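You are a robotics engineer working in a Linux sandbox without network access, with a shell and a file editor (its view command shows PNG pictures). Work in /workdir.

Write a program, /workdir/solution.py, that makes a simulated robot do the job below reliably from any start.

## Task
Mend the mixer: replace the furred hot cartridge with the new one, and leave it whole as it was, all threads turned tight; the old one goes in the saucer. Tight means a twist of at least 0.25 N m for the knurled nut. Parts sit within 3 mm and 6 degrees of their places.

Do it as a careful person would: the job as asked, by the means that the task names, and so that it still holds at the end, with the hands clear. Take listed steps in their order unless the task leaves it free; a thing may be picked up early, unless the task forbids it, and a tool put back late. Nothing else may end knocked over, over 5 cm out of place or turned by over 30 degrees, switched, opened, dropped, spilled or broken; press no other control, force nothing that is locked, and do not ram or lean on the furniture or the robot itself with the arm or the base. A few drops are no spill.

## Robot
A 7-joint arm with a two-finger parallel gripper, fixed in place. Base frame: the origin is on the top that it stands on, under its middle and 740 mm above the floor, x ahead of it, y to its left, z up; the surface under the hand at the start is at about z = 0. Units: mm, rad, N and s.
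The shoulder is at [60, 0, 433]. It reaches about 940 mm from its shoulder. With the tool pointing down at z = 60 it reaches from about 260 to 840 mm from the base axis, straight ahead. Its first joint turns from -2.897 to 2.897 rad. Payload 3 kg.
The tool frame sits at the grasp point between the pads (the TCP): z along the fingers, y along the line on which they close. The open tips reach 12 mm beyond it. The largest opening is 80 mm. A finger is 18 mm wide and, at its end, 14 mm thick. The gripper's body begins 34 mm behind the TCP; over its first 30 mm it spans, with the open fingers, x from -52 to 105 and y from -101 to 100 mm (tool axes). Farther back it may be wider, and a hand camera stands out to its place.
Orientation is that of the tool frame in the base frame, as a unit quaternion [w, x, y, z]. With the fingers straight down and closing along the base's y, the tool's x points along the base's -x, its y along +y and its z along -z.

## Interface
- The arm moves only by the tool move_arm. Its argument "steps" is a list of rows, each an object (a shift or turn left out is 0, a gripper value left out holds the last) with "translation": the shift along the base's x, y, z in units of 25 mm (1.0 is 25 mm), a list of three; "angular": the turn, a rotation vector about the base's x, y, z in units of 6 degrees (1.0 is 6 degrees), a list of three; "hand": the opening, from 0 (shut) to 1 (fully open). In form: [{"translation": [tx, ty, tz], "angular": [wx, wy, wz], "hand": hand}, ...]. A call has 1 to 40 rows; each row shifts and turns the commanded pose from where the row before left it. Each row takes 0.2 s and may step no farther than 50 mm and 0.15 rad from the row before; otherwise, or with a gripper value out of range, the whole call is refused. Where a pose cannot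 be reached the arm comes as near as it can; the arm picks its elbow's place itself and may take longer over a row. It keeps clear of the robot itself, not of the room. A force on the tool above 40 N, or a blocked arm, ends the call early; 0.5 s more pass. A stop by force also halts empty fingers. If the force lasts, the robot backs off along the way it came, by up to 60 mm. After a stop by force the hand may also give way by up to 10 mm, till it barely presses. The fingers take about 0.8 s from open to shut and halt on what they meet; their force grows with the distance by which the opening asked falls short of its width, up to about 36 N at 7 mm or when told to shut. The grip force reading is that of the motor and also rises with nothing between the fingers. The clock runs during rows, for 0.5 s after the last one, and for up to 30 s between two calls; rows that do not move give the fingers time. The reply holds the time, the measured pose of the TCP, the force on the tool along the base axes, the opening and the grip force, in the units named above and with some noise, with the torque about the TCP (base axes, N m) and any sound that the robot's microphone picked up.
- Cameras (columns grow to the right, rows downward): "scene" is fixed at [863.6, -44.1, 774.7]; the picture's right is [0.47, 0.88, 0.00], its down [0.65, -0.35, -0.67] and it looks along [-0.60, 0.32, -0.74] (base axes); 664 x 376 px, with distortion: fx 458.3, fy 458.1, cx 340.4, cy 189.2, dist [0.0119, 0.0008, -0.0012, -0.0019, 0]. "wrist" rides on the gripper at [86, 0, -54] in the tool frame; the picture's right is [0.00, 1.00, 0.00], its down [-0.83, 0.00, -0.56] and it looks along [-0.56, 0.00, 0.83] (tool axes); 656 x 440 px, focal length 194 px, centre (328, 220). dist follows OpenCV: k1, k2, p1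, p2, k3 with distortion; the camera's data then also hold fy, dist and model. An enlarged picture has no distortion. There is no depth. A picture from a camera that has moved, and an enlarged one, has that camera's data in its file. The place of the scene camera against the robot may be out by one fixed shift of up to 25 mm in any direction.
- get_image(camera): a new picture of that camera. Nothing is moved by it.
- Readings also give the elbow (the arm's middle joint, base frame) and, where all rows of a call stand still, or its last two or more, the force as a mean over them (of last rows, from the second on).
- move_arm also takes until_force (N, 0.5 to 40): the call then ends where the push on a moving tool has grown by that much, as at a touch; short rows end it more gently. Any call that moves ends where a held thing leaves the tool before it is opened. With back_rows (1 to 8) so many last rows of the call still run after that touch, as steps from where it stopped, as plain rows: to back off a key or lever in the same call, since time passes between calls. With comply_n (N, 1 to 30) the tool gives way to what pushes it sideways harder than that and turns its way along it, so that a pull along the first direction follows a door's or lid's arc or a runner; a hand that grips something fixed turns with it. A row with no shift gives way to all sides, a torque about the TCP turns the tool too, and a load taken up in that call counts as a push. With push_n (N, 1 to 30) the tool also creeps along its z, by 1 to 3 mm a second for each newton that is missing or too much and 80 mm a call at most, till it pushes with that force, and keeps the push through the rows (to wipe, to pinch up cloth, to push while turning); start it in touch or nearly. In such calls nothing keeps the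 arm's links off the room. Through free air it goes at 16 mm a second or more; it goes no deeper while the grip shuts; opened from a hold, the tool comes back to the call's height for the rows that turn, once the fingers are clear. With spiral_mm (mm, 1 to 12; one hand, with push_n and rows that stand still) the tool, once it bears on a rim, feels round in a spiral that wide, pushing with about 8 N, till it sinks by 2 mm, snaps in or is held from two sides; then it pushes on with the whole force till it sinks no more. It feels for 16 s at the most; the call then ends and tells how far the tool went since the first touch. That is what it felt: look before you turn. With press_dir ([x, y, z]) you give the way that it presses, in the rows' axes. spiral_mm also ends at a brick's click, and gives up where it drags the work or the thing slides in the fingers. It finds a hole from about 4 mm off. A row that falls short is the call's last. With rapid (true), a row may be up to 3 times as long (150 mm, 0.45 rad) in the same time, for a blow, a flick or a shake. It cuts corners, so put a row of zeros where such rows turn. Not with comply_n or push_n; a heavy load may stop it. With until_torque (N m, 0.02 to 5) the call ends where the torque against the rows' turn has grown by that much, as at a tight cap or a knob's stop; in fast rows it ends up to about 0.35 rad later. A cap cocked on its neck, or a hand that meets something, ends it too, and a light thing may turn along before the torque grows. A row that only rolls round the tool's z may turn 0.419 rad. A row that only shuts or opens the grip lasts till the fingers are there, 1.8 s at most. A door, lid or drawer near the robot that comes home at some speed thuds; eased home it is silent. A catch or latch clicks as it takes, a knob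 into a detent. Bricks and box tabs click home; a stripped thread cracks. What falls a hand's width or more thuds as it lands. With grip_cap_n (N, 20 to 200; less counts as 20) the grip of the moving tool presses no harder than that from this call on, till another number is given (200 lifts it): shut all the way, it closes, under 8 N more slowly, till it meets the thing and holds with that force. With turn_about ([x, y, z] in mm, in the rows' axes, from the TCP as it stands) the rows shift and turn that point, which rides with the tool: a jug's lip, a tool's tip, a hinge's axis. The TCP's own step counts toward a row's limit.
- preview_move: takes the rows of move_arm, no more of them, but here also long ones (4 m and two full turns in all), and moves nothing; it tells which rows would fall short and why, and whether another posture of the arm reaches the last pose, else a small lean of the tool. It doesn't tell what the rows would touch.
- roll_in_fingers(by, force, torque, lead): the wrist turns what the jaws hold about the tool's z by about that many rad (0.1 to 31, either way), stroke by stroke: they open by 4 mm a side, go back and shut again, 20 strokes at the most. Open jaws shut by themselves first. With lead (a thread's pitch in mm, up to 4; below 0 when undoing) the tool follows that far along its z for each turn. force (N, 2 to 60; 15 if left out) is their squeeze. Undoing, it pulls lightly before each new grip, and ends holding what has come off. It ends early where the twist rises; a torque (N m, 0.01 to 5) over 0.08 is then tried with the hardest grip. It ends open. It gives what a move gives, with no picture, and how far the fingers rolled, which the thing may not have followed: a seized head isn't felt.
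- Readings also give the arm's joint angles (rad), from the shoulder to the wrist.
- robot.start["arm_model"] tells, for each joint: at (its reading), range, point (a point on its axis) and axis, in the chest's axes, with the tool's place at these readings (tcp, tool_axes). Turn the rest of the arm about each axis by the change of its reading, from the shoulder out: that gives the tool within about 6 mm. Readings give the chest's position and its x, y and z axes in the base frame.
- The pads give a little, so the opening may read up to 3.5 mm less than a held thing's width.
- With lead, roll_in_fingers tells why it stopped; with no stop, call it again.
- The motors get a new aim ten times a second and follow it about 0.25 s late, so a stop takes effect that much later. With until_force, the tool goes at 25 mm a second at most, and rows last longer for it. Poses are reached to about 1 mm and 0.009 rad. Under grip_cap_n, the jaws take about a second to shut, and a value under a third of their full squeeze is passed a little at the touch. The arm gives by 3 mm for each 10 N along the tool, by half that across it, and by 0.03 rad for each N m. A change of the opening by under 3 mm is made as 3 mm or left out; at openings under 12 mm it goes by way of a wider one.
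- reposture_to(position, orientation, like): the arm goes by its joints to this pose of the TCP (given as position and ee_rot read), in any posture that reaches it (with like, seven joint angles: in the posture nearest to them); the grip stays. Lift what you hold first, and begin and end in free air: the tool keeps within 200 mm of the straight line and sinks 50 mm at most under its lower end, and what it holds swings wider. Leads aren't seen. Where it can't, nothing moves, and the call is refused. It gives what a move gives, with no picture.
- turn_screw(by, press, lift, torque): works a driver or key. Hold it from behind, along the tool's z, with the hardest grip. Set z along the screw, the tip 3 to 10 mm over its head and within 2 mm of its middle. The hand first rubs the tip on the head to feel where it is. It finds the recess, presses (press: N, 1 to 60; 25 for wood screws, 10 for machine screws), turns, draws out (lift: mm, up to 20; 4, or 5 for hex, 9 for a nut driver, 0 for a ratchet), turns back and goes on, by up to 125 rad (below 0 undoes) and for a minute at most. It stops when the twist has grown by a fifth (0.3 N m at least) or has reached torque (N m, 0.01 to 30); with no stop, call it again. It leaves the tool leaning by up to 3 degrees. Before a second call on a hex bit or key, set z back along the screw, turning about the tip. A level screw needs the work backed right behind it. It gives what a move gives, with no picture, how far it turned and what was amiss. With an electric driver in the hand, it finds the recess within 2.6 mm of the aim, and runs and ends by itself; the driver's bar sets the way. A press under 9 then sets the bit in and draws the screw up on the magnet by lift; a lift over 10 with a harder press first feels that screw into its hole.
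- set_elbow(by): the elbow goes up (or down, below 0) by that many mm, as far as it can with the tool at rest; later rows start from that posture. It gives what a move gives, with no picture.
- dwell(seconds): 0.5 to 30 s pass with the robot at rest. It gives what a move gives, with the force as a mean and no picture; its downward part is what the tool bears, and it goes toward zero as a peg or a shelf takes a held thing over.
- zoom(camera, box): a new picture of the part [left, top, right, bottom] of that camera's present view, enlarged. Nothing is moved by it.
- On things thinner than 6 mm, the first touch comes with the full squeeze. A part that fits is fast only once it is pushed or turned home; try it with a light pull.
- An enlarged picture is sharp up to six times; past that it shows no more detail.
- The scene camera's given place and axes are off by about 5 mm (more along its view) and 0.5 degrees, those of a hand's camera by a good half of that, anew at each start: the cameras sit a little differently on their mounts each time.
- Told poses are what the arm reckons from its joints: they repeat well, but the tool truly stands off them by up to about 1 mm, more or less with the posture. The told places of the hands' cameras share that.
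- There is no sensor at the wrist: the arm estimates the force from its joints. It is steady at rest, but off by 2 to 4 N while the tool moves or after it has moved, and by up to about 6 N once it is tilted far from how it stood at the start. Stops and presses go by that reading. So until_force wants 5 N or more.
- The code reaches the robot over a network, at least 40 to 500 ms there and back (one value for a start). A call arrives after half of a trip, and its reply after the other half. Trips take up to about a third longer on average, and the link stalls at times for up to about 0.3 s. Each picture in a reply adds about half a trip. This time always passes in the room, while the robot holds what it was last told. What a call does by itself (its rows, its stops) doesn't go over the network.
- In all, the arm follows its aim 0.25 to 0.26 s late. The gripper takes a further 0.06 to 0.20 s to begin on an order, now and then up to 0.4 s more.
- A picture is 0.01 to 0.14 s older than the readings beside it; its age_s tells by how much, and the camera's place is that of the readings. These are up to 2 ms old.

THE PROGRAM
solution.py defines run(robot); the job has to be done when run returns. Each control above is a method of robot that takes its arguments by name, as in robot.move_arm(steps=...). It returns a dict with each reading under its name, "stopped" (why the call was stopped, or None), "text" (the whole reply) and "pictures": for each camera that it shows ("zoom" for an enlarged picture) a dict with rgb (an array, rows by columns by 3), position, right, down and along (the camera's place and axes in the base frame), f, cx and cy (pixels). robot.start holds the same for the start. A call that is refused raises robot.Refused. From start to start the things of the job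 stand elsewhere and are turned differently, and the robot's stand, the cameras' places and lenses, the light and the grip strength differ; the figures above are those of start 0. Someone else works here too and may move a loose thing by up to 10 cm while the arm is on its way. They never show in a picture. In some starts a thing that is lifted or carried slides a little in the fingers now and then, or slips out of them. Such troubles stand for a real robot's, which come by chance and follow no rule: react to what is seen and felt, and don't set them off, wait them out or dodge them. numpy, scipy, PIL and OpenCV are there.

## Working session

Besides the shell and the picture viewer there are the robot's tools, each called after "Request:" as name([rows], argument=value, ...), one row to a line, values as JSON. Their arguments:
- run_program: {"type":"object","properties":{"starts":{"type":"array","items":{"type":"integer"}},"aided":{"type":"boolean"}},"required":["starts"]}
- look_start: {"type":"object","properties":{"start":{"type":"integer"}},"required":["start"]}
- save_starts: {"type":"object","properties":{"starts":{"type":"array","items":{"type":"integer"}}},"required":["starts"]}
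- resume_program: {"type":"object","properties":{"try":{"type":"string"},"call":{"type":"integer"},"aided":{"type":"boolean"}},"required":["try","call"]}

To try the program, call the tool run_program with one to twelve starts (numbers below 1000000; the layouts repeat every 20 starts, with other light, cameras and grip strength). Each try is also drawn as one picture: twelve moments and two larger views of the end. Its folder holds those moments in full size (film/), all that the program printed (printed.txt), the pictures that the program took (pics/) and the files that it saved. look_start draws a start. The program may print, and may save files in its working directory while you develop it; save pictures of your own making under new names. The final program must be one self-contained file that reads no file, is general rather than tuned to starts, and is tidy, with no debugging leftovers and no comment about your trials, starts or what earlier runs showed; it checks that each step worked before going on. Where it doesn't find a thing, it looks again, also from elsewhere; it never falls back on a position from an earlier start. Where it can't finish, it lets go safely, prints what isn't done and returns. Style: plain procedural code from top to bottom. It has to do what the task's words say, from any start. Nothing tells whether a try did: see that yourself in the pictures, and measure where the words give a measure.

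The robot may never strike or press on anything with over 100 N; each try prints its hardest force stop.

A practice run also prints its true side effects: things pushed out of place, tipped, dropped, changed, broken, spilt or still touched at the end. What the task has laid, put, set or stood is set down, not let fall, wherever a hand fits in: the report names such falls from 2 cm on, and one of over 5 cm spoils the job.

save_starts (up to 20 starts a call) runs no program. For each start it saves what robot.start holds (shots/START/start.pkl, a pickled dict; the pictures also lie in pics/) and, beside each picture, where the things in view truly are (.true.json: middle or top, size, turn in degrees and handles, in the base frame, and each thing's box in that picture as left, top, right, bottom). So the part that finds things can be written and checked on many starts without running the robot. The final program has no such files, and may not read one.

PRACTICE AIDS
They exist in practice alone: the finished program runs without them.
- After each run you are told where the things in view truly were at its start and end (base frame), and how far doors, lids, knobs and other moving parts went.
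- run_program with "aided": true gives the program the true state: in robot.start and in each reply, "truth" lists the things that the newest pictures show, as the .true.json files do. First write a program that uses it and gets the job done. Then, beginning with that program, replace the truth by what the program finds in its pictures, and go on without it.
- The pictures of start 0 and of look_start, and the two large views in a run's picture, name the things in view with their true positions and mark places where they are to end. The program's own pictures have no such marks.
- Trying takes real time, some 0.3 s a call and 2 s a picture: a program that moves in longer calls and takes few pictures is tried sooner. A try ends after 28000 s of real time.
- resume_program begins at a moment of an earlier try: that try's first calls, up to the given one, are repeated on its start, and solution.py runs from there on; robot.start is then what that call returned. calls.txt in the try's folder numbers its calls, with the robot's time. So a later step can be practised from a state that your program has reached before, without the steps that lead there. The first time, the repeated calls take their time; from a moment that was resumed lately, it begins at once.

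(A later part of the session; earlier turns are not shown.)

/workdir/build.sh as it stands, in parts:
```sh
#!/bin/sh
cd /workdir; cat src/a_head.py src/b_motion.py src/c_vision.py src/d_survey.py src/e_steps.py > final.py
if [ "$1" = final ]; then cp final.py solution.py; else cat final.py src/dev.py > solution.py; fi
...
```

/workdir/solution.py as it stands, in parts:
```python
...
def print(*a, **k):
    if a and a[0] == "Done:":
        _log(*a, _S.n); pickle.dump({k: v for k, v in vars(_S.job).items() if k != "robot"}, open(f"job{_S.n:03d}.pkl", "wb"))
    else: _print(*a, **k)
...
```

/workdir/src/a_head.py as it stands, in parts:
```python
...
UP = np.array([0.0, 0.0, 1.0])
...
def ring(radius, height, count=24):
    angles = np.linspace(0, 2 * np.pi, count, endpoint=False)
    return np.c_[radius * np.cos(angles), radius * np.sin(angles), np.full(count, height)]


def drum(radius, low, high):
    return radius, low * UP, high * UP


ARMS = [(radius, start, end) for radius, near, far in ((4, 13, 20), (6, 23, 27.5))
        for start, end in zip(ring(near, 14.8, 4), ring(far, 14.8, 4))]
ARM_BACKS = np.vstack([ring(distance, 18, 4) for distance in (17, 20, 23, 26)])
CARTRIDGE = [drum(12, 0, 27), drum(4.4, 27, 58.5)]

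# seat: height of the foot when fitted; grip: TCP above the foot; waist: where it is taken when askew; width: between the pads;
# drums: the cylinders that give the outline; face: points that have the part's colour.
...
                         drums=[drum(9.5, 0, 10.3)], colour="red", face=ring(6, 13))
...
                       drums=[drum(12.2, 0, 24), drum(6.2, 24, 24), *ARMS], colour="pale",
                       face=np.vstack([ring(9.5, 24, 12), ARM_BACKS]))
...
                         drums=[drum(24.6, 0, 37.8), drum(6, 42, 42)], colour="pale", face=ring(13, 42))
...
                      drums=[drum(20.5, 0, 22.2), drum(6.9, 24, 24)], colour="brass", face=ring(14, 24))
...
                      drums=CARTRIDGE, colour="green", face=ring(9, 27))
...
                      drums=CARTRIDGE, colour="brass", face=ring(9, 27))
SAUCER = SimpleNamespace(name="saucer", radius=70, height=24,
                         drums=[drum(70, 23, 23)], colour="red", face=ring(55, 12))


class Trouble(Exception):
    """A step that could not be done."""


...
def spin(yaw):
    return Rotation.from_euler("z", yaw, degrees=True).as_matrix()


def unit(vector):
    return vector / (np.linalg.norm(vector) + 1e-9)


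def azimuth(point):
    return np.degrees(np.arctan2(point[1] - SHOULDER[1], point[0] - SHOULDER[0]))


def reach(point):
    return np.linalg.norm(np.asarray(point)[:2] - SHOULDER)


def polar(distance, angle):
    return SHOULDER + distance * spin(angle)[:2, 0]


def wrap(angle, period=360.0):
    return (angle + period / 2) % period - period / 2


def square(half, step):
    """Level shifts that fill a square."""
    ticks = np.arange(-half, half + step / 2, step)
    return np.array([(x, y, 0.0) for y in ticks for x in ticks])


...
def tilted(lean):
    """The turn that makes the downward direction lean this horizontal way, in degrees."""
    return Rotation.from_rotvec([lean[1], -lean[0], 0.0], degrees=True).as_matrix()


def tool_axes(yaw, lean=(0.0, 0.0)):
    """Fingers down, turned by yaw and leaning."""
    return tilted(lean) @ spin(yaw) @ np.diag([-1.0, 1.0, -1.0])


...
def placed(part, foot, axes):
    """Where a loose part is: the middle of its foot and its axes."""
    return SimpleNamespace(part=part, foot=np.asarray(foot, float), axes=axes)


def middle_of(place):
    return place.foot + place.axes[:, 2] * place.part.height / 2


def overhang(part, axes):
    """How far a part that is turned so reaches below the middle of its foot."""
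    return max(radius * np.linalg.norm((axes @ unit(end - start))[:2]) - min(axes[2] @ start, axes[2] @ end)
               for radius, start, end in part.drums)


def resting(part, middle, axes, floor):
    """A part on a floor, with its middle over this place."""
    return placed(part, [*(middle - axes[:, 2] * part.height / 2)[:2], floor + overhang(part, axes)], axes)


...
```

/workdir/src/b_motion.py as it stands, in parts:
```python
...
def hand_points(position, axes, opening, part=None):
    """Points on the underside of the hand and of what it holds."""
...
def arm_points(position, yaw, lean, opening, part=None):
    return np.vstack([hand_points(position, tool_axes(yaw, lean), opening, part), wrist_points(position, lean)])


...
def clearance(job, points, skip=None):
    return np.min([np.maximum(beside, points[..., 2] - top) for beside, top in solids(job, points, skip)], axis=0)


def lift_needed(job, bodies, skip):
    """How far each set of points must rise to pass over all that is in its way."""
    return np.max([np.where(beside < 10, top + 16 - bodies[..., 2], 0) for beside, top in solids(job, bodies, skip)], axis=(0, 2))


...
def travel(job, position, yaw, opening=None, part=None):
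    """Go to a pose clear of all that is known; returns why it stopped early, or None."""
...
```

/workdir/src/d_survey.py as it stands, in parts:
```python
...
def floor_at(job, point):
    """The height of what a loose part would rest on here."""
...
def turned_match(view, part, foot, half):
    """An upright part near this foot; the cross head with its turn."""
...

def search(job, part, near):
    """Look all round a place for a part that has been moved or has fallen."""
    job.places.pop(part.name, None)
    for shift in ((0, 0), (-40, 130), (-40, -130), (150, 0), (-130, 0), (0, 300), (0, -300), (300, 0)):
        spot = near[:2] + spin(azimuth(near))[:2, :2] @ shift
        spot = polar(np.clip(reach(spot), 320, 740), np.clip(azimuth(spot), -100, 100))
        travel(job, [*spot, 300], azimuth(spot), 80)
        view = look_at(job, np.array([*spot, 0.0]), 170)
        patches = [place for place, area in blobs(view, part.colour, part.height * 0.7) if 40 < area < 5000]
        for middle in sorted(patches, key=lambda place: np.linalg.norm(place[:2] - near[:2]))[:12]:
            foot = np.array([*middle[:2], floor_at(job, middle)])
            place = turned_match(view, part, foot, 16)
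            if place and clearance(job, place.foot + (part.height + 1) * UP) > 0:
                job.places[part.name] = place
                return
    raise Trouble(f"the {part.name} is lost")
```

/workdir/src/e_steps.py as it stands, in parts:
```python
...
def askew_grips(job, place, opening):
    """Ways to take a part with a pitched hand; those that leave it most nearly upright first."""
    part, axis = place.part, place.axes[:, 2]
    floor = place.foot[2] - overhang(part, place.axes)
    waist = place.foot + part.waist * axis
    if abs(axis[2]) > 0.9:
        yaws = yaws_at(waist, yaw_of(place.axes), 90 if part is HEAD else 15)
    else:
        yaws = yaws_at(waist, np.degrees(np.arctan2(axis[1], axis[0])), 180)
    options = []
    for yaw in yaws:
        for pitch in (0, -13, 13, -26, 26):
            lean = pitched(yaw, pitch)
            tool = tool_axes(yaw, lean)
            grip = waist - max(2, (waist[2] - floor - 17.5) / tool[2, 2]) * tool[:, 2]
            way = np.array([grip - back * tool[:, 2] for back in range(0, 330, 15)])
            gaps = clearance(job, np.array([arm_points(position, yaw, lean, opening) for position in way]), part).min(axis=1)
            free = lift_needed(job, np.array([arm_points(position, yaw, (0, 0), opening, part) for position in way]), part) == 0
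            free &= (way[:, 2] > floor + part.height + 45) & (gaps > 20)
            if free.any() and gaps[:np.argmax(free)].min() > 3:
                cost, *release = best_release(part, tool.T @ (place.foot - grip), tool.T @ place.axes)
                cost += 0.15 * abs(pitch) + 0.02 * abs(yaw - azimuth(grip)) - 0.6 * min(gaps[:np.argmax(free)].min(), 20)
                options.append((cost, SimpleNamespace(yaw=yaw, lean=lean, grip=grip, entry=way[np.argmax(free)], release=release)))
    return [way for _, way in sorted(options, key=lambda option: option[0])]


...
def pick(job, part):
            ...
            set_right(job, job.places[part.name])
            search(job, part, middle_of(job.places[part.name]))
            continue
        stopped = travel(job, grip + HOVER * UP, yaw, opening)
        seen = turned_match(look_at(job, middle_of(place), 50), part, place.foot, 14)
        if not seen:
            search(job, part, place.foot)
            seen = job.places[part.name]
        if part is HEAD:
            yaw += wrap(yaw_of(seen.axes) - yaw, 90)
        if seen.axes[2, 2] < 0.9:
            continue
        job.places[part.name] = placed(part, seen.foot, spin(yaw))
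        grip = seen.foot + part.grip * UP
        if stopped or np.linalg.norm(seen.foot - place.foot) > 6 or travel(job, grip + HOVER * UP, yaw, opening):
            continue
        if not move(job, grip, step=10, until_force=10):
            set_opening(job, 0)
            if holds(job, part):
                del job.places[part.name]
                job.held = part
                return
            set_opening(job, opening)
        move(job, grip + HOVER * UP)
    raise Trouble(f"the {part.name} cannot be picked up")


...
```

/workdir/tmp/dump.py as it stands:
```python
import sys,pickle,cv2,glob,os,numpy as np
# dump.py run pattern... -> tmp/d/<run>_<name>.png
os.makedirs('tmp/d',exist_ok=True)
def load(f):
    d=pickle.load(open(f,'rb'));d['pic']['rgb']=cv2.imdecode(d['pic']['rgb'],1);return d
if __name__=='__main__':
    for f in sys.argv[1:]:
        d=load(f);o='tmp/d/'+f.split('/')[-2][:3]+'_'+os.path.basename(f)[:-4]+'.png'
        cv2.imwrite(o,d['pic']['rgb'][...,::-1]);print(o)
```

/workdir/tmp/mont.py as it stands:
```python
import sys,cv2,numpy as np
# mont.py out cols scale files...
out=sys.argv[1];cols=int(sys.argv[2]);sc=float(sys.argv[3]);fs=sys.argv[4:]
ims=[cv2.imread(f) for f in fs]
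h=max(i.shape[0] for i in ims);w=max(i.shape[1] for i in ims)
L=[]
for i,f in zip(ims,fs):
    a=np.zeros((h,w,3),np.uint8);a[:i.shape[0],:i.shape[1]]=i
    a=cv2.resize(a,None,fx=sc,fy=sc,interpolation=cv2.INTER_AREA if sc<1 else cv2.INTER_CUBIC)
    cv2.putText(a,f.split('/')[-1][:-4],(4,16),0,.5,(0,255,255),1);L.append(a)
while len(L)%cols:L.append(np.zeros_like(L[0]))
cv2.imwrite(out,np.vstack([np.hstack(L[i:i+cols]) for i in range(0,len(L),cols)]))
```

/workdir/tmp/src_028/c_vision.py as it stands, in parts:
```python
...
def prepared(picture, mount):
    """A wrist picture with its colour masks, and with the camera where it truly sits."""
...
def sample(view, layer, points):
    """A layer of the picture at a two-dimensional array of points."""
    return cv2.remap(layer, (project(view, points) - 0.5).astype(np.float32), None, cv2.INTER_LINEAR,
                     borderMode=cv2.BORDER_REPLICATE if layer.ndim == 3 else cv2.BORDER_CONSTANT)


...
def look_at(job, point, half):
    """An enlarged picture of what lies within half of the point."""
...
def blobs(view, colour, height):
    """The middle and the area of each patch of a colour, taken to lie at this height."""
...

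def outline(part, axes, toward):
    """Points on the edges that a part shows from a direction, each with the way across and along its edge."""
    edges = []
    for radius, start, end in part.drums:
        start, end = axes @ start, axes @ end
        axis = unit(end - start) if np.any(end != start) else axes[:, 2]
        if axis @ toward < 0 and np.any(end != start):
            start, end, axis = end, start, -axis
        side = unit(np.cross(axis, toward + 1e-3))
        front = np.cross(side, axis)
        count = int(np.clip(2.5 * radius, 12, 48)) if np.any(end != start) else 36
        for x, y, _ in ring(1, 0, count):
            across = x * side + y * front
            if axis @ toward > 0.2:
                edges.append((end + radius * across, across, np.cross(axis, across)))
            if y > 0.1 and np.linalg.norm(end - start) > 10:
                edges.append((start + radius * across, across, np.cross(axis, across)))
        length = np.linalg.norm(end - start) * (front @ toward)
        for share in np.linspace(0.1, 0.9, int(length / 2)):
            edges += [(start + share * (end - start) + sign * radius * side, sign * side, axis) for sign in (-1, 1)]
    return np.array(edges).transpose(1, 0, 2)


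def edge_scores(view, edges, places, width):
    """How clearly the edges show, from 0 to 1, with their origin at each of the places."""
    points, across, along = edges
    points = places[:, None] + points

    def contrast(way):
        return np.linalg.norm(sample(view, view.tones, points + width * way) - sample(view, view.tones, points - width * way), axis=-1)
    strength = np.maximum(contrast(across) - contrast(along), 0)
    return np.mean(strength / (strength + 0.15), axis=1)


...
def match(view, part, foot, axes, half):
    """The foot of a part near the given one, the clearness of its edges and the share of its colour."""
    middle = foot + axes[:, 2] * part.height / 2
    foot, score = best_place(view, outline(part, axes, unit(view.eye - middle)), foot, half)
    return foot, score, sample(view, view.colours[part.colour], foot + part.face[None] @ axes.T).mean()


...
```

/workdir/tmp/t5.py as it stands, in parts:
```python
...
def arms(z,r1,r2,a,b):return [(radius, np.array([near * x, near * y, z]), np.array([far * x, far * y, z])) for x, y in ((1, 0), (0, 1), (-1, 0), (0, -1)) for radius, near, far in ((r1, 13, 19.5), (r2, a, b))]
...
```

Request:
run_program(starts=[24,29,44], aided=true)

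```text
start 24: the program ran to its end; ended at 647 s after 386 calls; force stops 0; side effects: none; picture: runs/029_start24/film.png
truly, at the start (base frame, mm): spare mixer tap middle [88.0, 565.0, 124.0], turned 81.0 degrees; new cartridge middle [-85.0, 336.0, 34.0], turned 39.0 degrees; chrome shroud middle [100.0, 487.0, 79.0], turned 81.0 degrees; cross head middle [100.0, 487.0, 112.0], turned 81.0 degrees; chrome shroud middle [124.0, 635.0, 79.0], turned 81.0 degrees; cross head middle [124.0, 635.0, 112.0], turned 81.0 degrees; hot index button middle [100.0, 487.0, 129.0], turned 81.0 degrees; cold index button middle [124.0, 635.0, 129.0], turned 81.0 degrees; mixer scrap top [263.0, 791.0, 5.0], turned 20.0 degrees; blue parts tray middle [-136.0, 321.0, 5.0], turned 39.0 degrees
truly, at the end (base frame, mm): spare mixer tap middle [86.0, 565.0, 124.0], turned 80.0 degrees; chrome shroud middle [96.0, 488.0, 79.0], turned 79.0 degrees; cross head middle [96.0, 487.0, 112.0], turned 80.0 degrees; chrome shroud middle [123.0, 634.0, 79.0], turned 79.0 degrees; cross head middle [123.0, 634.0, 112.0], turned 79.0 degrees; hot index button middle [96.0, 487.0, 129.0], turned 79.0 degrees; cold index button middle [123.0, 634.0, 129.0], turned 80.0 degrees; furred hot cartridge middle [259.0, 769.0, 35.0], turned 76.0 degrees; mixer scrap top [263.0, 791.0, 5.0], turned 20.0 degrees; mixer tap leaflet middle [-138.0, 719.0, 133.0], turned 42.0 degrees; blue parts tray middle [-136.0, 321.0, 5.0], turned 39.0 degrees
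SEARCH new cartridge [-85.  338.7   4. ] yaw 113 up 1.0 true [-85.0, 336.0, 34.0] yaw 39.0 tilt 0
RIGHTED new cartridge
SEARCH new cartridge [322.8 625.3   0. ] yaw 67 up 1.0 true [322.0, 623.0, 30.0] yaw 8.0 tilt 0

start 29: the program ran to its end; ended at 688 s after 356 calls; force stops 0; side effects: none; picture: runs/029_start29/film.png
truly, at the start (base frame, mm): spare mixer tap middle [404.0, 139.0, 124.0], turned -38.0 degrees; new cartridge middle [144.0, 251.0, 34.0], turned 5.0 degrees; chrome shroud middle [330.0, 166.0, 79.0], turned -38.0 degrees; cross head middle [330.0, 166.0, 112.0], turned -38.0 degrees; chrome shroud middle [448.0, 74.0, 79.0], turned -38.0 degrees; cross head middle [448.0, 74.0, 112.0], turned -38.0 degrees; hot index button middle [330.0, 166.0, 129.0], turned -38.0 degrees; cold index button middle [448.0, 74.0, 129.0], turned -38.0 degrees; mixer scrap top [708.0, 293.0, 5.0], turned -17.0 degrees; mixer tap leaflet middle [278.0, 543.0, 133.0], turned -5.0 degrees; blue parts tray middle [92.0, 267.0, 5.0], turned 5.0 degrees
truly, at the end (base frame, mm): spare mixer tap middle [402.0, 140.0, 124.0], turned -38.0 degrees; chrome shroud middle [328.0, 167.0, 79.0], turned -37.0 degrees; cross head middle [328.0, 167.0, 112.0], turned -37.0 degrees; chrome shroud middle [446.0, 76.0, 79.0], turned -38.0 degrees; cross head middle [446.0, 76.0, 112.0], turned -38.0 degrees; hot index button middle [328.0, 167.0, 129.0], turned -37.0 degrees; cold index button middle [447.0, 75.0, 129.0], turned -38.0 degrees; furred hot cartridge middle [711.0, 298.0, 35.0], turned 24.0 degrees; mixer scrap top [708.0, 293.0, 5.0], turned -17.0 degrees; blue parts tray middle [92.0, 267.0, 5.0], turned 5.0 degrees; mixer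 tap leaflet middle [278.0, 543.0, 133.0], turned -5.0 degrees
SEARCH new cartridge [144.7 251.4   4. ] yaw 71 up 1.0 true [144.0, 251.0, 34.0] yaw 5.0 tilt 0

start 44: the program ran to its end; ended at 370 s after 205 calls; force stops 0; side effects: none; picture: runs/029_start44/film.png
truly, at the start (base frame, mm): spare mixer tap middle [88.0, 565.0, 124.0], turned 81.0 degrees; chrome shroud middle [100.0, 487.0, 79.0], turned 81.0 degrees; cross head middle [100.0, 487.0, 112.0], turned 81.0 degrees; chrome shroud middle [124.0, 635.0, 79.0], turned 81.0 degrees; cross head middle [124.0, 635.0, 112.0], turned 81.0 degrees; hot index button middle [100.0, 487.0, 129.0], turned 81.0 degrees; cold index button middle [124.0, 635.0, 129.0], turned 81.0 degrees; mixer scrap top [264.0, 791.0, 5.0], turned 20.0 degrees
truly, at the end (base frame, mm): spare mixer tap middle [88.0, 565.0, 124.0], turned 81.0 degrees; chrome shroud middle [251.0, 488.0, 21.0], turned 76.0 degrees; chrome shroud middle [124.0, 635.0, 79.0], turned 81.0 degrees; cross head middle [124.0, 635.0, 112.0], turned 81.0 degrees; cold index button middle [124.0, 635.0, 129.0], turned 81.0 degrees; furred hot cartridge middle [109.0, 486.0, 102.0], turned 81.0 degrees; mixer scrap top [264.0, 791.0, 5.0], turned 20.0 degrees; saucer middle [264.0, 791.0, 12.0], turned 20.0 degrees; mixer tap leaflet middle [-138.0, 719.0, 133.0], turned 42.0 degrees
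SLIP old cartridge [100. 487. 150.] call 174
Stopped: the old cartridge is lost. Not done: put the old cartridge in the saucer; fit the new cartridge; screw the knurled nut tight; fit the shroud; fit the cross head; fit the index button; press the index button home.
```

```bash
cd /workdir
wc -l final.py solution.py; grep -E -A16 "#168 " runs/029_start44/log.txt | cut -c1-190 | sed -E 's/ q\[[^]]*\]//; s/ Tz[-0-9.]*//'; ls runs/029_start44 | grep -E "d1[78]|job"; python3 tmp/dump.py runs/029_start44/d1[78]*_is_on_valve.pkl $(ls runs/029_start44/d*_search.pkl | head -1) $(ls runs/029_start44/d*_track_mixer.pkl | tail -1); python3 - <<'E'
import sys,glob;sys.path.insert(0,'tmp');from dump import load
d=load(sorted(glob.glob('runs/029_start44/d*is_on*.pkl'))[-1]);print([t for t in d['truth'] if 'furred' in t['name']])
E
```

```text
  1158 final.py
  1241 solution.py
  2399 total
    #168 316 go_over_valve move p[99.0, 487.5, 152.0] o29.1 F[0.6, 0.6, -0.1] 
316 track True 0.73 hot err [-0.4 -0.2] yaw 80.4/81.0
    #170 318 go_over_valve move p[99.1, 487.5, 151.9] o29.1 F[0.7, 0.6, 0.0] 
    #171 320 take_off move p[99.7, 486.6, 115.9] o29.1 F[0.0, 1.8, 2.1] 
    #172 321 take_off move p[99.7, 486.6, 116.0] o8.1 F[-0.2, 1.9, 2.0] 
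    #173 323 take_off move p[99.6, 486.0, 121.6] o8.1 F[0.2, -0.6, -0.9] 
    #174 325 take_off move p[100.2, 486.7, 150.0] o2.1 F[-0.9, -1.1, -1.5] 
325 SLIP old cartridge [100. 487. 150.]
    #175 328 find_fallen dwel p[100.1, 486.8, 149.8] o0.0 F[-0.8, -1.1, -1.4] 
    #177 330 go_over_valve move p[99.3, 487.2, 170.6] o79.8 F[-0.2, -0.8, -0.6] 
330 track True 0.73 hot err [ 0.  -0.4] yaw 80.4/81.0
    #179 332 go_over_valve move p[99.1, 487.2, 170.4] o79.8 F[-0.2, -0.8, -0.6] 
332   match old cartridge None true [109.0, 486.0, 102.0] yaw 81.0 tilt 23 (0.31, 0.83)
    #182 336 search move p[100.0, 486.5, 300.5] o79.8 F[0.1, 0.8, -1.1] 
336   match old cartridge [ 99.1 488.1  35. ] yaw 86 up 1.0 true [109.0, 486.0, 102.0] yaw 81.0 tilt 23 (0.43, 0.52)
336   match old cartridge [100.5 494.1  35. ] yaw 84 up 1.0 true [109.0, 486.0, 102.0] yaw 81.0 tilt 23 (0.43, 0.8)
    #185 339 search move p[-21.0, 459.7, 300.1] o79.8 F[0.2, -0.1, -0.5] 
d178_track_mixer.pkl
d180_is_on_valve.pkl
d183_search.pkl
d186_search.pkl
d189_search.pkl
job019.pkl
job048.pkl
job062.pkl
job076.pkl
job090.pkl
job166.pkl
tmp/d/029_d180_is_on_valve.png
tmp/d/029_d183_search.png
tmp/d/029_d178_track_mixer.png
[{'name': 'furred hot cartridge', 'centre': [109.0, 486.0, 102.0], 'size': [24.0, 24.0, 60.0], 'yaw': 81.0, 'tilt': 23, 'foot_top_z': [69.0, 135.0]}]
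```

```bash
cd /workdir; python3 tmp/mont.py tmp/m.png 2 1.0 tmp/d/029_d180_is_on_valve.png tmp/d/029_d183_search.png; grep -E -A22 "grips" runs/029_start24/log.txt | cut -c1-190 | sed -E 's/ Tz[-0-9.]*//' | head -24
```

```text
319 grips new cartridge [-85.  338.7   4. ] yaw 113 up 1.0 true [-85.0, 336.0, 34.0] yaw 39.0 tilt 0 45 [(98, [2.0, -13.0], [-89.0, 369.0, 183.0], [12.0, 48.0]), (83, [-2.0, -13.0], [-82.0, 
    #194 325 set_right move p[-89.1, 369.2, 184.0] o45.5 F[0.2, -0.4, -0.7] q[1.1, 0.2, 0.7, 2.7, -0.4, 0.3, 0.5] 
    #196 326 set_right move p[-89.6, 369.6, 183.8] o45.5 F[0.3, 0.1, -0.8] q[1.1, 0.3, 0.8, 2.6, -0.3, 0.6, 0.4] 
    #197 332 set_right move p[-84.8, 338.0, 51.8] o45.5 F[-0.1, -0.5, -0.4] q[1.4, 0.6, 0.4, 2.5, -0.7, 0.3, 0.7] 
    #198 334 set_right move p[-84.8, 338.0, 51.9] o8.6 F[-0.1, -0.3, -0.4] q[1.4, 0.6, 0.4, 2.5, -0.7, 0.3, 0.7] 
    #199 337 set_right move p[-89.7, 367.9, 183.9] o8.6 F[-0.7, -0.6, -1.4] q[1.1, 0.3, 0.8, 2.6, -0.3, 0.6, 0.4] 
    #200 338 set_right move p[-89.3, 369.3, 183.5] o8.6 F[-1.5, -1.2, -2.2] q[1.1, 0.2, 0.7, 2.7, -0.4, 0.3, 0.5] 
338 spot new cartridge [322. 624.   0.]
    #202 347 set_right move p[261.7, 576.8, 118.7] o8.6 F[-1.1, -2.2, -0.6] q[0.9, 0.7, 0.3, 1.9, -0.4, 0.5, 0.3] 
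    #203 349 set_right move p[322.1, 623.5, 93.8] o8.6 F[-2.0, -1.7, -2.6] q[0.9, 0.9, 0.3, 1.6, -0.4, 0.6, 0.2] 
    #204 350 set_right move p[322.3, 623.7, 93.3] o8.6 F[-0.5, -0.3, -1.9] q[0.9, 1.0, 0.3, 1.4, -0.3, 1.0, 0.2] 
    #205 354 set_right move p[322.5, 624.2, 48.5] o8.6 F[-1.7, -1.5, 2.0] q[0.9, 1.1, 0.3, 1.3, -0.3, 1.0, 0.2] 
    #206 355 set_right move p[322.6, 623.9, 46.8] o42.5 F[0.0, -0.8, -0.9] q[0.9, 1.1, 0.3, 1.3, -0.3, 1.0, 0.2] 
    #207 357 set_right move p[326.0, 632.6, 90.8] o42.5 F[-0.5, -1.4, -2.9] q[0.9, 1.1, 0.3, 1.3, -0.3, 1.0, 0.2] 
    #208 358 set_right move p[325.2, 631.9, 160.7] o42.5 F[-0.9, -0.1, -1.8] q[0.9, 0.9, 0.3, 1.4, -0.3, 1.1, 0.2] 
    #209 359 set_right move p[325.5, 632.2, 160.6] o42.5 F[-1.7, 0.2, -1.6] q[0.9, 0.8, 0.3, 1.6, -0.4, 0.8, 0.2] 
359 RIGHTED new cartridge [322.6 624.6   0.6] yaw 82 up 1.0 true [322.0, 623.0, 30.0] yaw 8.0 tilt 0
    #211 362 search move p[322.0, 624.1, 300.1] o80.1 F[-2.2, -1.6, -0.6] q[0.8, 0.6, 0.4, 1.7, -0.3, 1.0, 0.2] 
362   match new cartridge [322.8 625.3   0. ] yaw 67 up 1.0 true [322.0, 623.0, 30.0] yaw 8.0 tilt 0 (0.61, 1.0)
362 SEARCH new cartridge [322.8 625.3   0. ] yaw 67 up 1.0 true [322.0, 623.0, 30.0] yaw 8.0 tilt 0
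    #214 365 pick move p[322.9, 625.8, 94.1] o31.5 F[-2.5, -0.7, -0.7] q[0.9, 0.9, 0.3, 1.6, -0.4, 0.7, 0.2] 
365   match new cartridge [322.3 624.5   0. ] yaw 67 up 1.0 true [322.0, 623.0, 30.0] yaw 8.0 tilt 0 (0.65, 1.0)
    #217 367 pick move p[322.3, 624.3, 94.0] o31.5 F[-0.8, 0.2, -0.6] q[0.9, 0.9, 0.3, 1.6, -0.4, 0.7, 0.2] 
```

View /workdir/tmp/m.png

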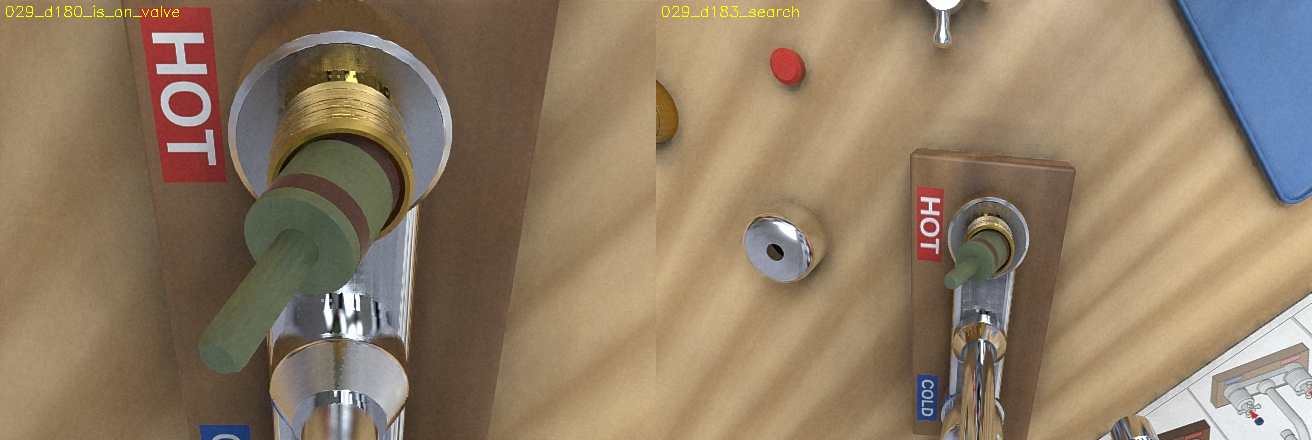

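```bash
cd /workdir; grep -h "match cross head" runs/028_start3[02456]/log.txt runs/029_start2[49]/log.txt | sed -E 's/.*true/true/' | cut -c1-100; python3 - <<'E'
def sub(f,a,b):
    s=open(f).read(); assert s.count(a)==1,(f,a,s.count(a)); open(f,'w').write(s.replace(a,b))
def cut(f,a,b,new):
    s=open(f).read(); i=s.index(a); j=s.index(b,i) if b else len(s); open(f,'w').write(s[:i]+new+s[j:])
f='src/a_head.py'
cut(f,'# seat: height','class Trouble','''# seat: height of the foot when fitted; grip: TCP above the foot; waist: where it is taken when askew;
# width: between the pads; drums: the cylinders that give the outline; rims: radius and height of circles
# on its ends; face: points that have its colour when it is upright.
BUTTON = SimpleNamespace(name="index button", radius=9.5, height=13, seat=123, grip=14.8, waist=6, width=19,
                         drums=[drum(9.5, 0, 10.3)], rims=[], colour="red", face=ring(6, 13))
HEAD = SimpleNamespace(name="cross head", radius=29, height=24, seat=100, grip=13.5, waist=14.8, width=58,
                       drums=[drum(12.2, 0, 24), *ARMS], rims=[(6.2, 24), (6.7, 0)], colour="pale",
                       face=np.vstack([ring(9.5, 24, 12), ARM_BACKS]))
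SHROUD = SimpleNamespace(name="shroud", radius=25, height=42, seat=58, grip=34, waist=21, width=50,
                         drums=[drum(24.6, 0, 37.8)], rims=[(6, 42), (23, 0)], colour="pale", face=ring(13, 42))
NUT = SimpleNamespace(name="knurled nut", radius=20.5, height=24, seat=69, grip=21.5, waist=12, width=41,
                      drums=[drum(20.5, 0, 22.2)], rims=[(6.9, 24), (16, 0)], colour="brass", face=ring(14, 24))
OLD = SimpleNamespace(name="old cartridge", radius=12, height=60, seat=62, grip=54, waist=46, width=9,
                      drums=CARTRIDGE, rims=[], colour="green", face=ring(9, 27))
NEW = SimpleNamespace(name="new cartridge", radius=12, height=60, seat=62, grip=56, waist=46, width=9,
                      drums=CARTRIDGE, rims=[], colour="brass", face=ring(9, 27))
SAUCER = SimpleNamespace(name="saucer", radius=70, height=24, drums=[], rims=[(70, 23)], colour="red", face=ring(55, 12))


''')
sub(f,'''def tool_axes(''','''def lean_of(direction):
    """The lean that points the fingers in this direction."""
    return unit(direction[:2]) * np.degrees(np.arccos(np.clip(-direction[2], -1, 1)))


def tool_axes(''')
f='src/c_vision.py'
cut(f,'def outline','def edge_scores','''def outline(part, axes, toward):
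    """Points on the edges that a part shows from a direction, each with the way across and along its edge."""
    edges = []

    def add_rim(radius, middle, axis, count, least):
        side = unit(np.cross(axis, toward + 1e-3))
        circle = ring(1, 0, count)
        across = circle[circle[:, 1] > least] @ [side, np.cross(side, axis), axis]
        edges.append((middle + radius * across, across, np.cross(axis, across)))

    for radius, start, end in part.drums:
        start, end = sorted((axes @ start, axes @ end), key=toward.dot)
        axis, long = unit(end - start), np.linalg.norm(end - start) > 10
        count = int(np.clip(2.5 * radius, 12, 48))
        if long or axis @ toward > 0.2:
            add_rim(radius, end, axis, count, -2 if axis @ toward > 0.2 else 0.1)
        if long:
            add_rim(radius, start, axis, count, 0.1)
        side = np.cross(end - start, toward + 1e-3)
        points = np.linspace(start + 0.1 * (end - start), end - 0.1 * (end - start), int(np.linalg.norm(side) / 2))
        edges += [(points + sign * radius * unit(side), np.tile(sign * unit(side), (len(points), 1)), np.tile(axis, (len(points), 1)))
                  for sign in (-1, 1)]
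    for radius, height in part.rims:
        facing = axes[:, 2] if height > part.height / 2 else -axes[:, 2]
        if facing @ toward > 0.2:
            add_rim(radius, height * axes[:, 2], facing, 36, -2)
    return np.concatenate(edges, axis=1)


''')
s=open(f).read()
s+='''

def pose_scores(views, part, axes, middles, step):
    """How well a part that is turned so shows in all the views, with its middle at each of the places."""
    feet = middles - axes[:, 2] * part.height / 2
    inside = np.vstack([start + share * (end - start) + ring(0.6 * radius, 0, 6) for radius, start, end in part.drums for share in (0.25, 0.75)])
    scores = 0
    for view in views:
        sight = view.eye - middles.mean(axis=0)
        scores += edge_scores(view, outline(part, axes, unit(sight)), feet, max(0.8 * step, 1.5 * np.linalg.norm(sight) / view.told["f"]))
        scores += 0.3 * np.minimum(sample(view, view.colours[part.colour], feet[:, None] + inside @ axes.T).mean(axis=1), 0.6)
    return scores / len(views)


def refined(views, part, axes, middle):
    """Shift and turn a part, by ever smaller steps, till it fits the views best: its score and its place."""
    shifts = np.vstack([square(1, 1) + rise * UP for rise in (-1, 0, 1)])
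    turns = np.vstack([np.zeros(3), np.eye(3)[:2 + (part is HEAD)], -np.eye(3)[:2 + (part is HEAD)]])
    for step in (1.5, 1.5, 1.5, 1, 1, 1, 0.6, 0.6, 0.6, 0.3, 0.3):
        attitudes = axes @ Rotation.from_rotvec(3 * step * turns, degrees=True).as_matrix()
        scores = np.array([pose_scores(views, part, attitude, middle + step * shifts, step) for attitude in attitudes])
        turn, shift = np.unravel_index(np.argmax(scores), scores.shape)
        axes, middle = attitudes[turn], middle + step * shifts[shift]
    return scores.max(), placed(part, middle - axes[:, 2] * part.height / 2, axes)


def best_pose(views, part, guesses):
    """The score and the place of a part, from guesses that are each its axes and the places its middle may have."""
    fits = []
    for axes, middles in guesses:
        scores = pose_scores(views, part, axes, middles, 2)
        fits.append((scores.max(), axes, middles[np.argmax(scores)]))
    leaders = []
    for _, axes, middle in sorted(fits, key=lambda fit: -fit[0]):
        if len(leaders) < 5 and all(axes[:, 2] @ other[:, 2] < 0.9 for other, _ in leaders):
            leaders.append((axes, middle))
    return max((refined(views, part, axes, middle) for axes, middle in leaders), key=lambda fit: fit[0])
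'''
open(f,'w').write(s)
f='src/d_survey.py'
cut(f,'def search(',None,'''def attitudes(part, tilts):
    """A part's axes at these tilts, leaning every way; the cross head at every turn of its arms."""
    found = []
    for tilt in tilts:
        if tilt % 180 == 0:
            found += [spin(yaw) @ tilted((tilt, 0)) for yaw in range(0, 90, 10 if part is HEAD else 90)]
        else:
            twists = (0, 30, 60) if tilt < 45 else (45,)
            found += [spin(way) @ tilted((tilt, 0)) @ spin(twist) for way in range(0, 360, 30 if tilt < 45 else 15)
                      for twist in (twists if part is HEAD else (0,))]
    return found


def resting_guesses(job, part, near):
    tilts = (0, 52, 180) if part is HEAD else (0, 90) if part in (OLD, NEW) else (0, 90, 180)
    return [(axes, middle_of(resting(part, near, axes, floor_at(job, near))) + square(20, 2)) for axes in attitudes(part, tilts)]


def valve_guesses(job, part):
    feet = np.vstack([np.array([*job.hot, height]) + square(8, 2) for height in np.arange(part.seat, job.stack_top + 6, 3)])
    return [(axes, feet + axes[:, 2] * part.height / 2) for axes in attitudes(part, (0, 12, 24, 36))]


def hang_over(job, point, height):
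    """A position for the open hand, as near over the point as the arm gets and high enough to turn all round."""
    position = np.array([*polar(np.clip(reach(point), 320, 740), np.clip(azimuth(point), -100, 98)), 0.0])
    bodies = np.array([arm_points(position, yaw, (0, 0), 80) for yaw in range(0, 360, 20)])
    return position + max(height, lift_needed(job, bodies, None).max()) * UP


def views_round(job, point):
    """Enlarged pictures of a place from three sides."""
    position = hang_over(job, point, point[2] + 140)
    views = []
    for turn in (170, 50, -70):
        travel(job, position, azimuth(position) + turn, 80)
        views.append(look_at(job, point, 65))
    return views


def inspect(job, part, near):
    """How a part lies near this point, or None where it is not there."""
    score, place = best_pose(views_round(job, near), part, resting_guesses(job, part, near))
    return place if score > 0.45 else None


def search(job, part, near):
    """Look all round a place for a part that has been moved or has fallen."""
    job.places.pop(part.name, None)
    for shift in ((0, 0), (-40, 130), (-40, -130), (150, 0), (-130, 0), (0, 300), (0, -300), (300, 0)):
        spot = hang_over(job, near[:2] + spin(azimuth(near))[:2, :2] @ shift, 300)
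        travel(job, spot, azimuth(spot), 80)
        view = look_at(job, spot * [1, 1, 0], 170)
        patches = [place for place, area in blobs(view, part.colour, part.height * 0.7) if 40 < area < 5000]
        for middle in sorted(patches, key=lambda place: np.linalg.norm(place[:2] - near[:2]))[:12]:
            foot = np.array([*middle[:2], floor_at(job, middle)])
            place = turned_match(view, part, foot, 16)
            if place and clearance(job, place.foot + (part.height + 1) * UP) > 0:
                job.places[part.name] = place
                return
    raise Trouble(f"the {part.name} is lost")
''')
f='src/e_steps.py'
cut(f,'    if abs(axis[2]) > 0.9:\n        yaws = yaws_at','            grip = waist','''    if part is HEAD:
        closings = [place.axes @ spin(turn)[:, 1] for turn in range(0, 360, 45 if 0.3 < abs(axis[2]) < 0.8 else 90)]
    else:
        closings = [unit(np.cross(axis, np.cross(way, axis))) for way in ring(1, 0, 24) if abs(way @ axis) < 0.6]
    options = []
    for closing in closings:
        for pitch in (0, -13, 13, -26, 26):
            lean = lean_of(Rotation.from_rotvec(pitch * closing, degrees=True).apply(unit(closing * closing[2] - UP)))
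            level = tilted(lean).T @ closing
            yaw = azimuth(waist) + 40 + wrap(np.degrees(np.arctan2(-level[0], level[1])) - azimuth(waist) - 40)
            tool = tool_axes(yaw, lean)
''')
sub(f,'''            if free.any() and gaps[:np.argmax(free)].min() > 3:
''','''            gaps = np.minimum(gaps, hand_points(grip, tool, opening)[:, 2].min() - floor + 3 + 20 * (abs(closing[2]) < 0.03))
            if abs(yaw - azimuth(waist) - 40) < 148 and np.linalg.norm(lean) < 40 and free.any() and gaps[:np.argmax(free) + 1].min() > 3:
''')
sub(f,'0.15 * abs(pitch) + 0.02 * abs(yaw - azimuth(grip)) - 0.6 * min(gaps[:np.argmax(free)].min(), 20)','0.15 * np.linalg.norm(lean) + 0.02 * abs(yaw - azimuth(grip)) - 0.6 * min(gaps[:np.argmax(free) + 1].min(), 20)')
sub(f,'floor = place.foot[2] - overhang(part, place.axes)','floor = floor_at(job, middle_of(place))')
E
./build.sh; cat > tmp/t8.py <<'E'
exec(open('/workdir/tmp/v.py').read())
N={"index button":"hot index button","cross head":"cross head","shroud":"chrome shroud","knurled nut":"knurled nut","old cartridge":"furred hot cartridge","new cartridge":"new cartridge"}
res={}
for f in sorted(glob.glob('/workdir/runs/02[289]_start*/d*_pick.pkl')+glob.glob('/workdir/runs/02[289]_start*/d*_is_on_valve.pkl')):
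    d=load(f);v=prepared(d['pic'],d['mount'])
    c=[(np.linalg.norm(np.array(t['centre'][:2])-d['tcp'][:2])-.01*t['centre'][2],t) for t in d['truth'] if t['name'] in N.values() and t['tilt']<3]
    c=[x for x in c if x[0]<8]
    if not c:continue
    t=max(c,key=lambda x:x[1]['centre'][2])[1];part=[p for p in (BUTTON,HEAD,SHROUD,NUT,OLD,NEW) if N[p.name]==t['name']][0]
    on='valve' in f
    foot=np.array([*t['centre'][:2],part.seat if on else (4 if t['centre'][2]-part.height/2>2 else 0)])
    ft,sc,sh=match(v,part,foot,spin(t['yaw']),2 if on else 14)
    res.setdefault((part.name,on),[]).append((sc,sh,*(d['axes'].T@(ft-foot))[:2]))
for k,r in sorted(res.items()):
    r=np.array(r);print(k,len(r),'score',np.percentile(r[:,0],(0,10,50)).round(2),'share',np.percentile(r[:,1],(0,10)).round(2),'err',np.median(r[:,2:],0).round(1),np.percentile(np.abs(r[:,2:]),90,axis=0).round(1))
E
python3 tmp/t8.py
```

```text
true [292.0, 279.0, 12.0] yaw 75.0 tilt 0 (0.43, 0.82)
true [292.0, 279.0, 12.0] yaw 75.0 tilt 0 (0.4, 0.96)
true [218.0, 412.0, 112.0] yaw 39.0 tilt 0 (0.4, 0.93)
true [514.0, 14.0, 12.0] yaw 2.0 tilt 0 (0.42, 0.93)
true [514.0, 14.0, 12.0] yaw 2.0 tilt 0 (0.49, 0.91)
true [438.0, 239.0, 112.0] yaw 16.0 tilt 0 (0.47, 0.93)
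true [481.0, 4.0, 12.0] yaw 0.0 tilt 0 (0.43, 1.0)
true [481.0, 4.0, 12.0] yaw 0.0 tilt 0 (0.51, 0.91)
true [435.0, 228.0, 112.0] yaw -29.0 tilt 0 (0.48, 0.95)
true [499.0, 36.0, 12.0] yaw 4.0 tilt 0 (0.42, 0.98)
true [499.0, 36.0, 12.0] yaw 4.0 tilt 0 (0.51, 0.95)
true [303.0, 348.0, 112.0] yaw -35.0 tilt 0 (0.5, 1.0)
true [449.0, 305.0, 12.0] yaw -52.0 tilt 0 (0.4, 1.0)
true [449.0, 305.0, 12.0] yaw -52.0 tilt 0 (0.44, 0.93)
true [509.0, 170.0, 112.0] yaw 22.0 tilt 0 (0.5, 0.91)
true [321.0, 413.0, 12.0] yaw 58.0 tilt 0 (0.39, 0.96)
true [321.0, 413.0, 12.0] yaw 58.0 tilt 0 (0.45, 0.91)
true [96.0, 487.0, 112.0] yaw 80.0 tilt 0 (0.46, 1.0)
true [317.0, 346.0, 12.0] yaw 53.0 tilt 0 (0.4, 0.96)
true [317.0, 346.0, 12.0] yaw 53.0 tilt 0 (0.45, 0.96)
true [328.0, 167.0, 112.0] yaw -37.0 tilt 0 (0.47, 0.96)
1254 final.py
('cross head', False) 30 score [0.36 0.37 0.46] share [0.82 0.84] err [-0.4 -0.5] [0.9 1.5]
('cross head', True) 16 score [0.46 0.47 0.48] share [0.87 0.89] err [-0.2 -0.1] [1.1 1. ]
('index button', False) 16 score [0.64 0.66 0.67] share [1. 1.] err [-0.5 -0.2] [1.2 0.9]
('index button', True) 16 score [0.55 0.58 0.6 ] share [1. 1.] err [0.2 0.1] [1.3 1.4]
('knurled nut', False) 18 score [0.62 0.67 0.7 ] share [0.96 0.99] err [-0.2  0.1] [1.  1.1]
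('new cartridge', False) 32 score [0.07 0.08 0.7 ] share [0. 0.] err [-1.  -0.2] [8.5 7.1]
('new cartridge', True) 54 score [0.23 0.25 0.32] share [0.07 0.12] err [0.  0.3] [1.2 1. ]
('shroud', False) 21 score [0.49 0.52 0.58] share [0.96 1.  ] err [ 0.  -0.4] [0.9 1.3]
```

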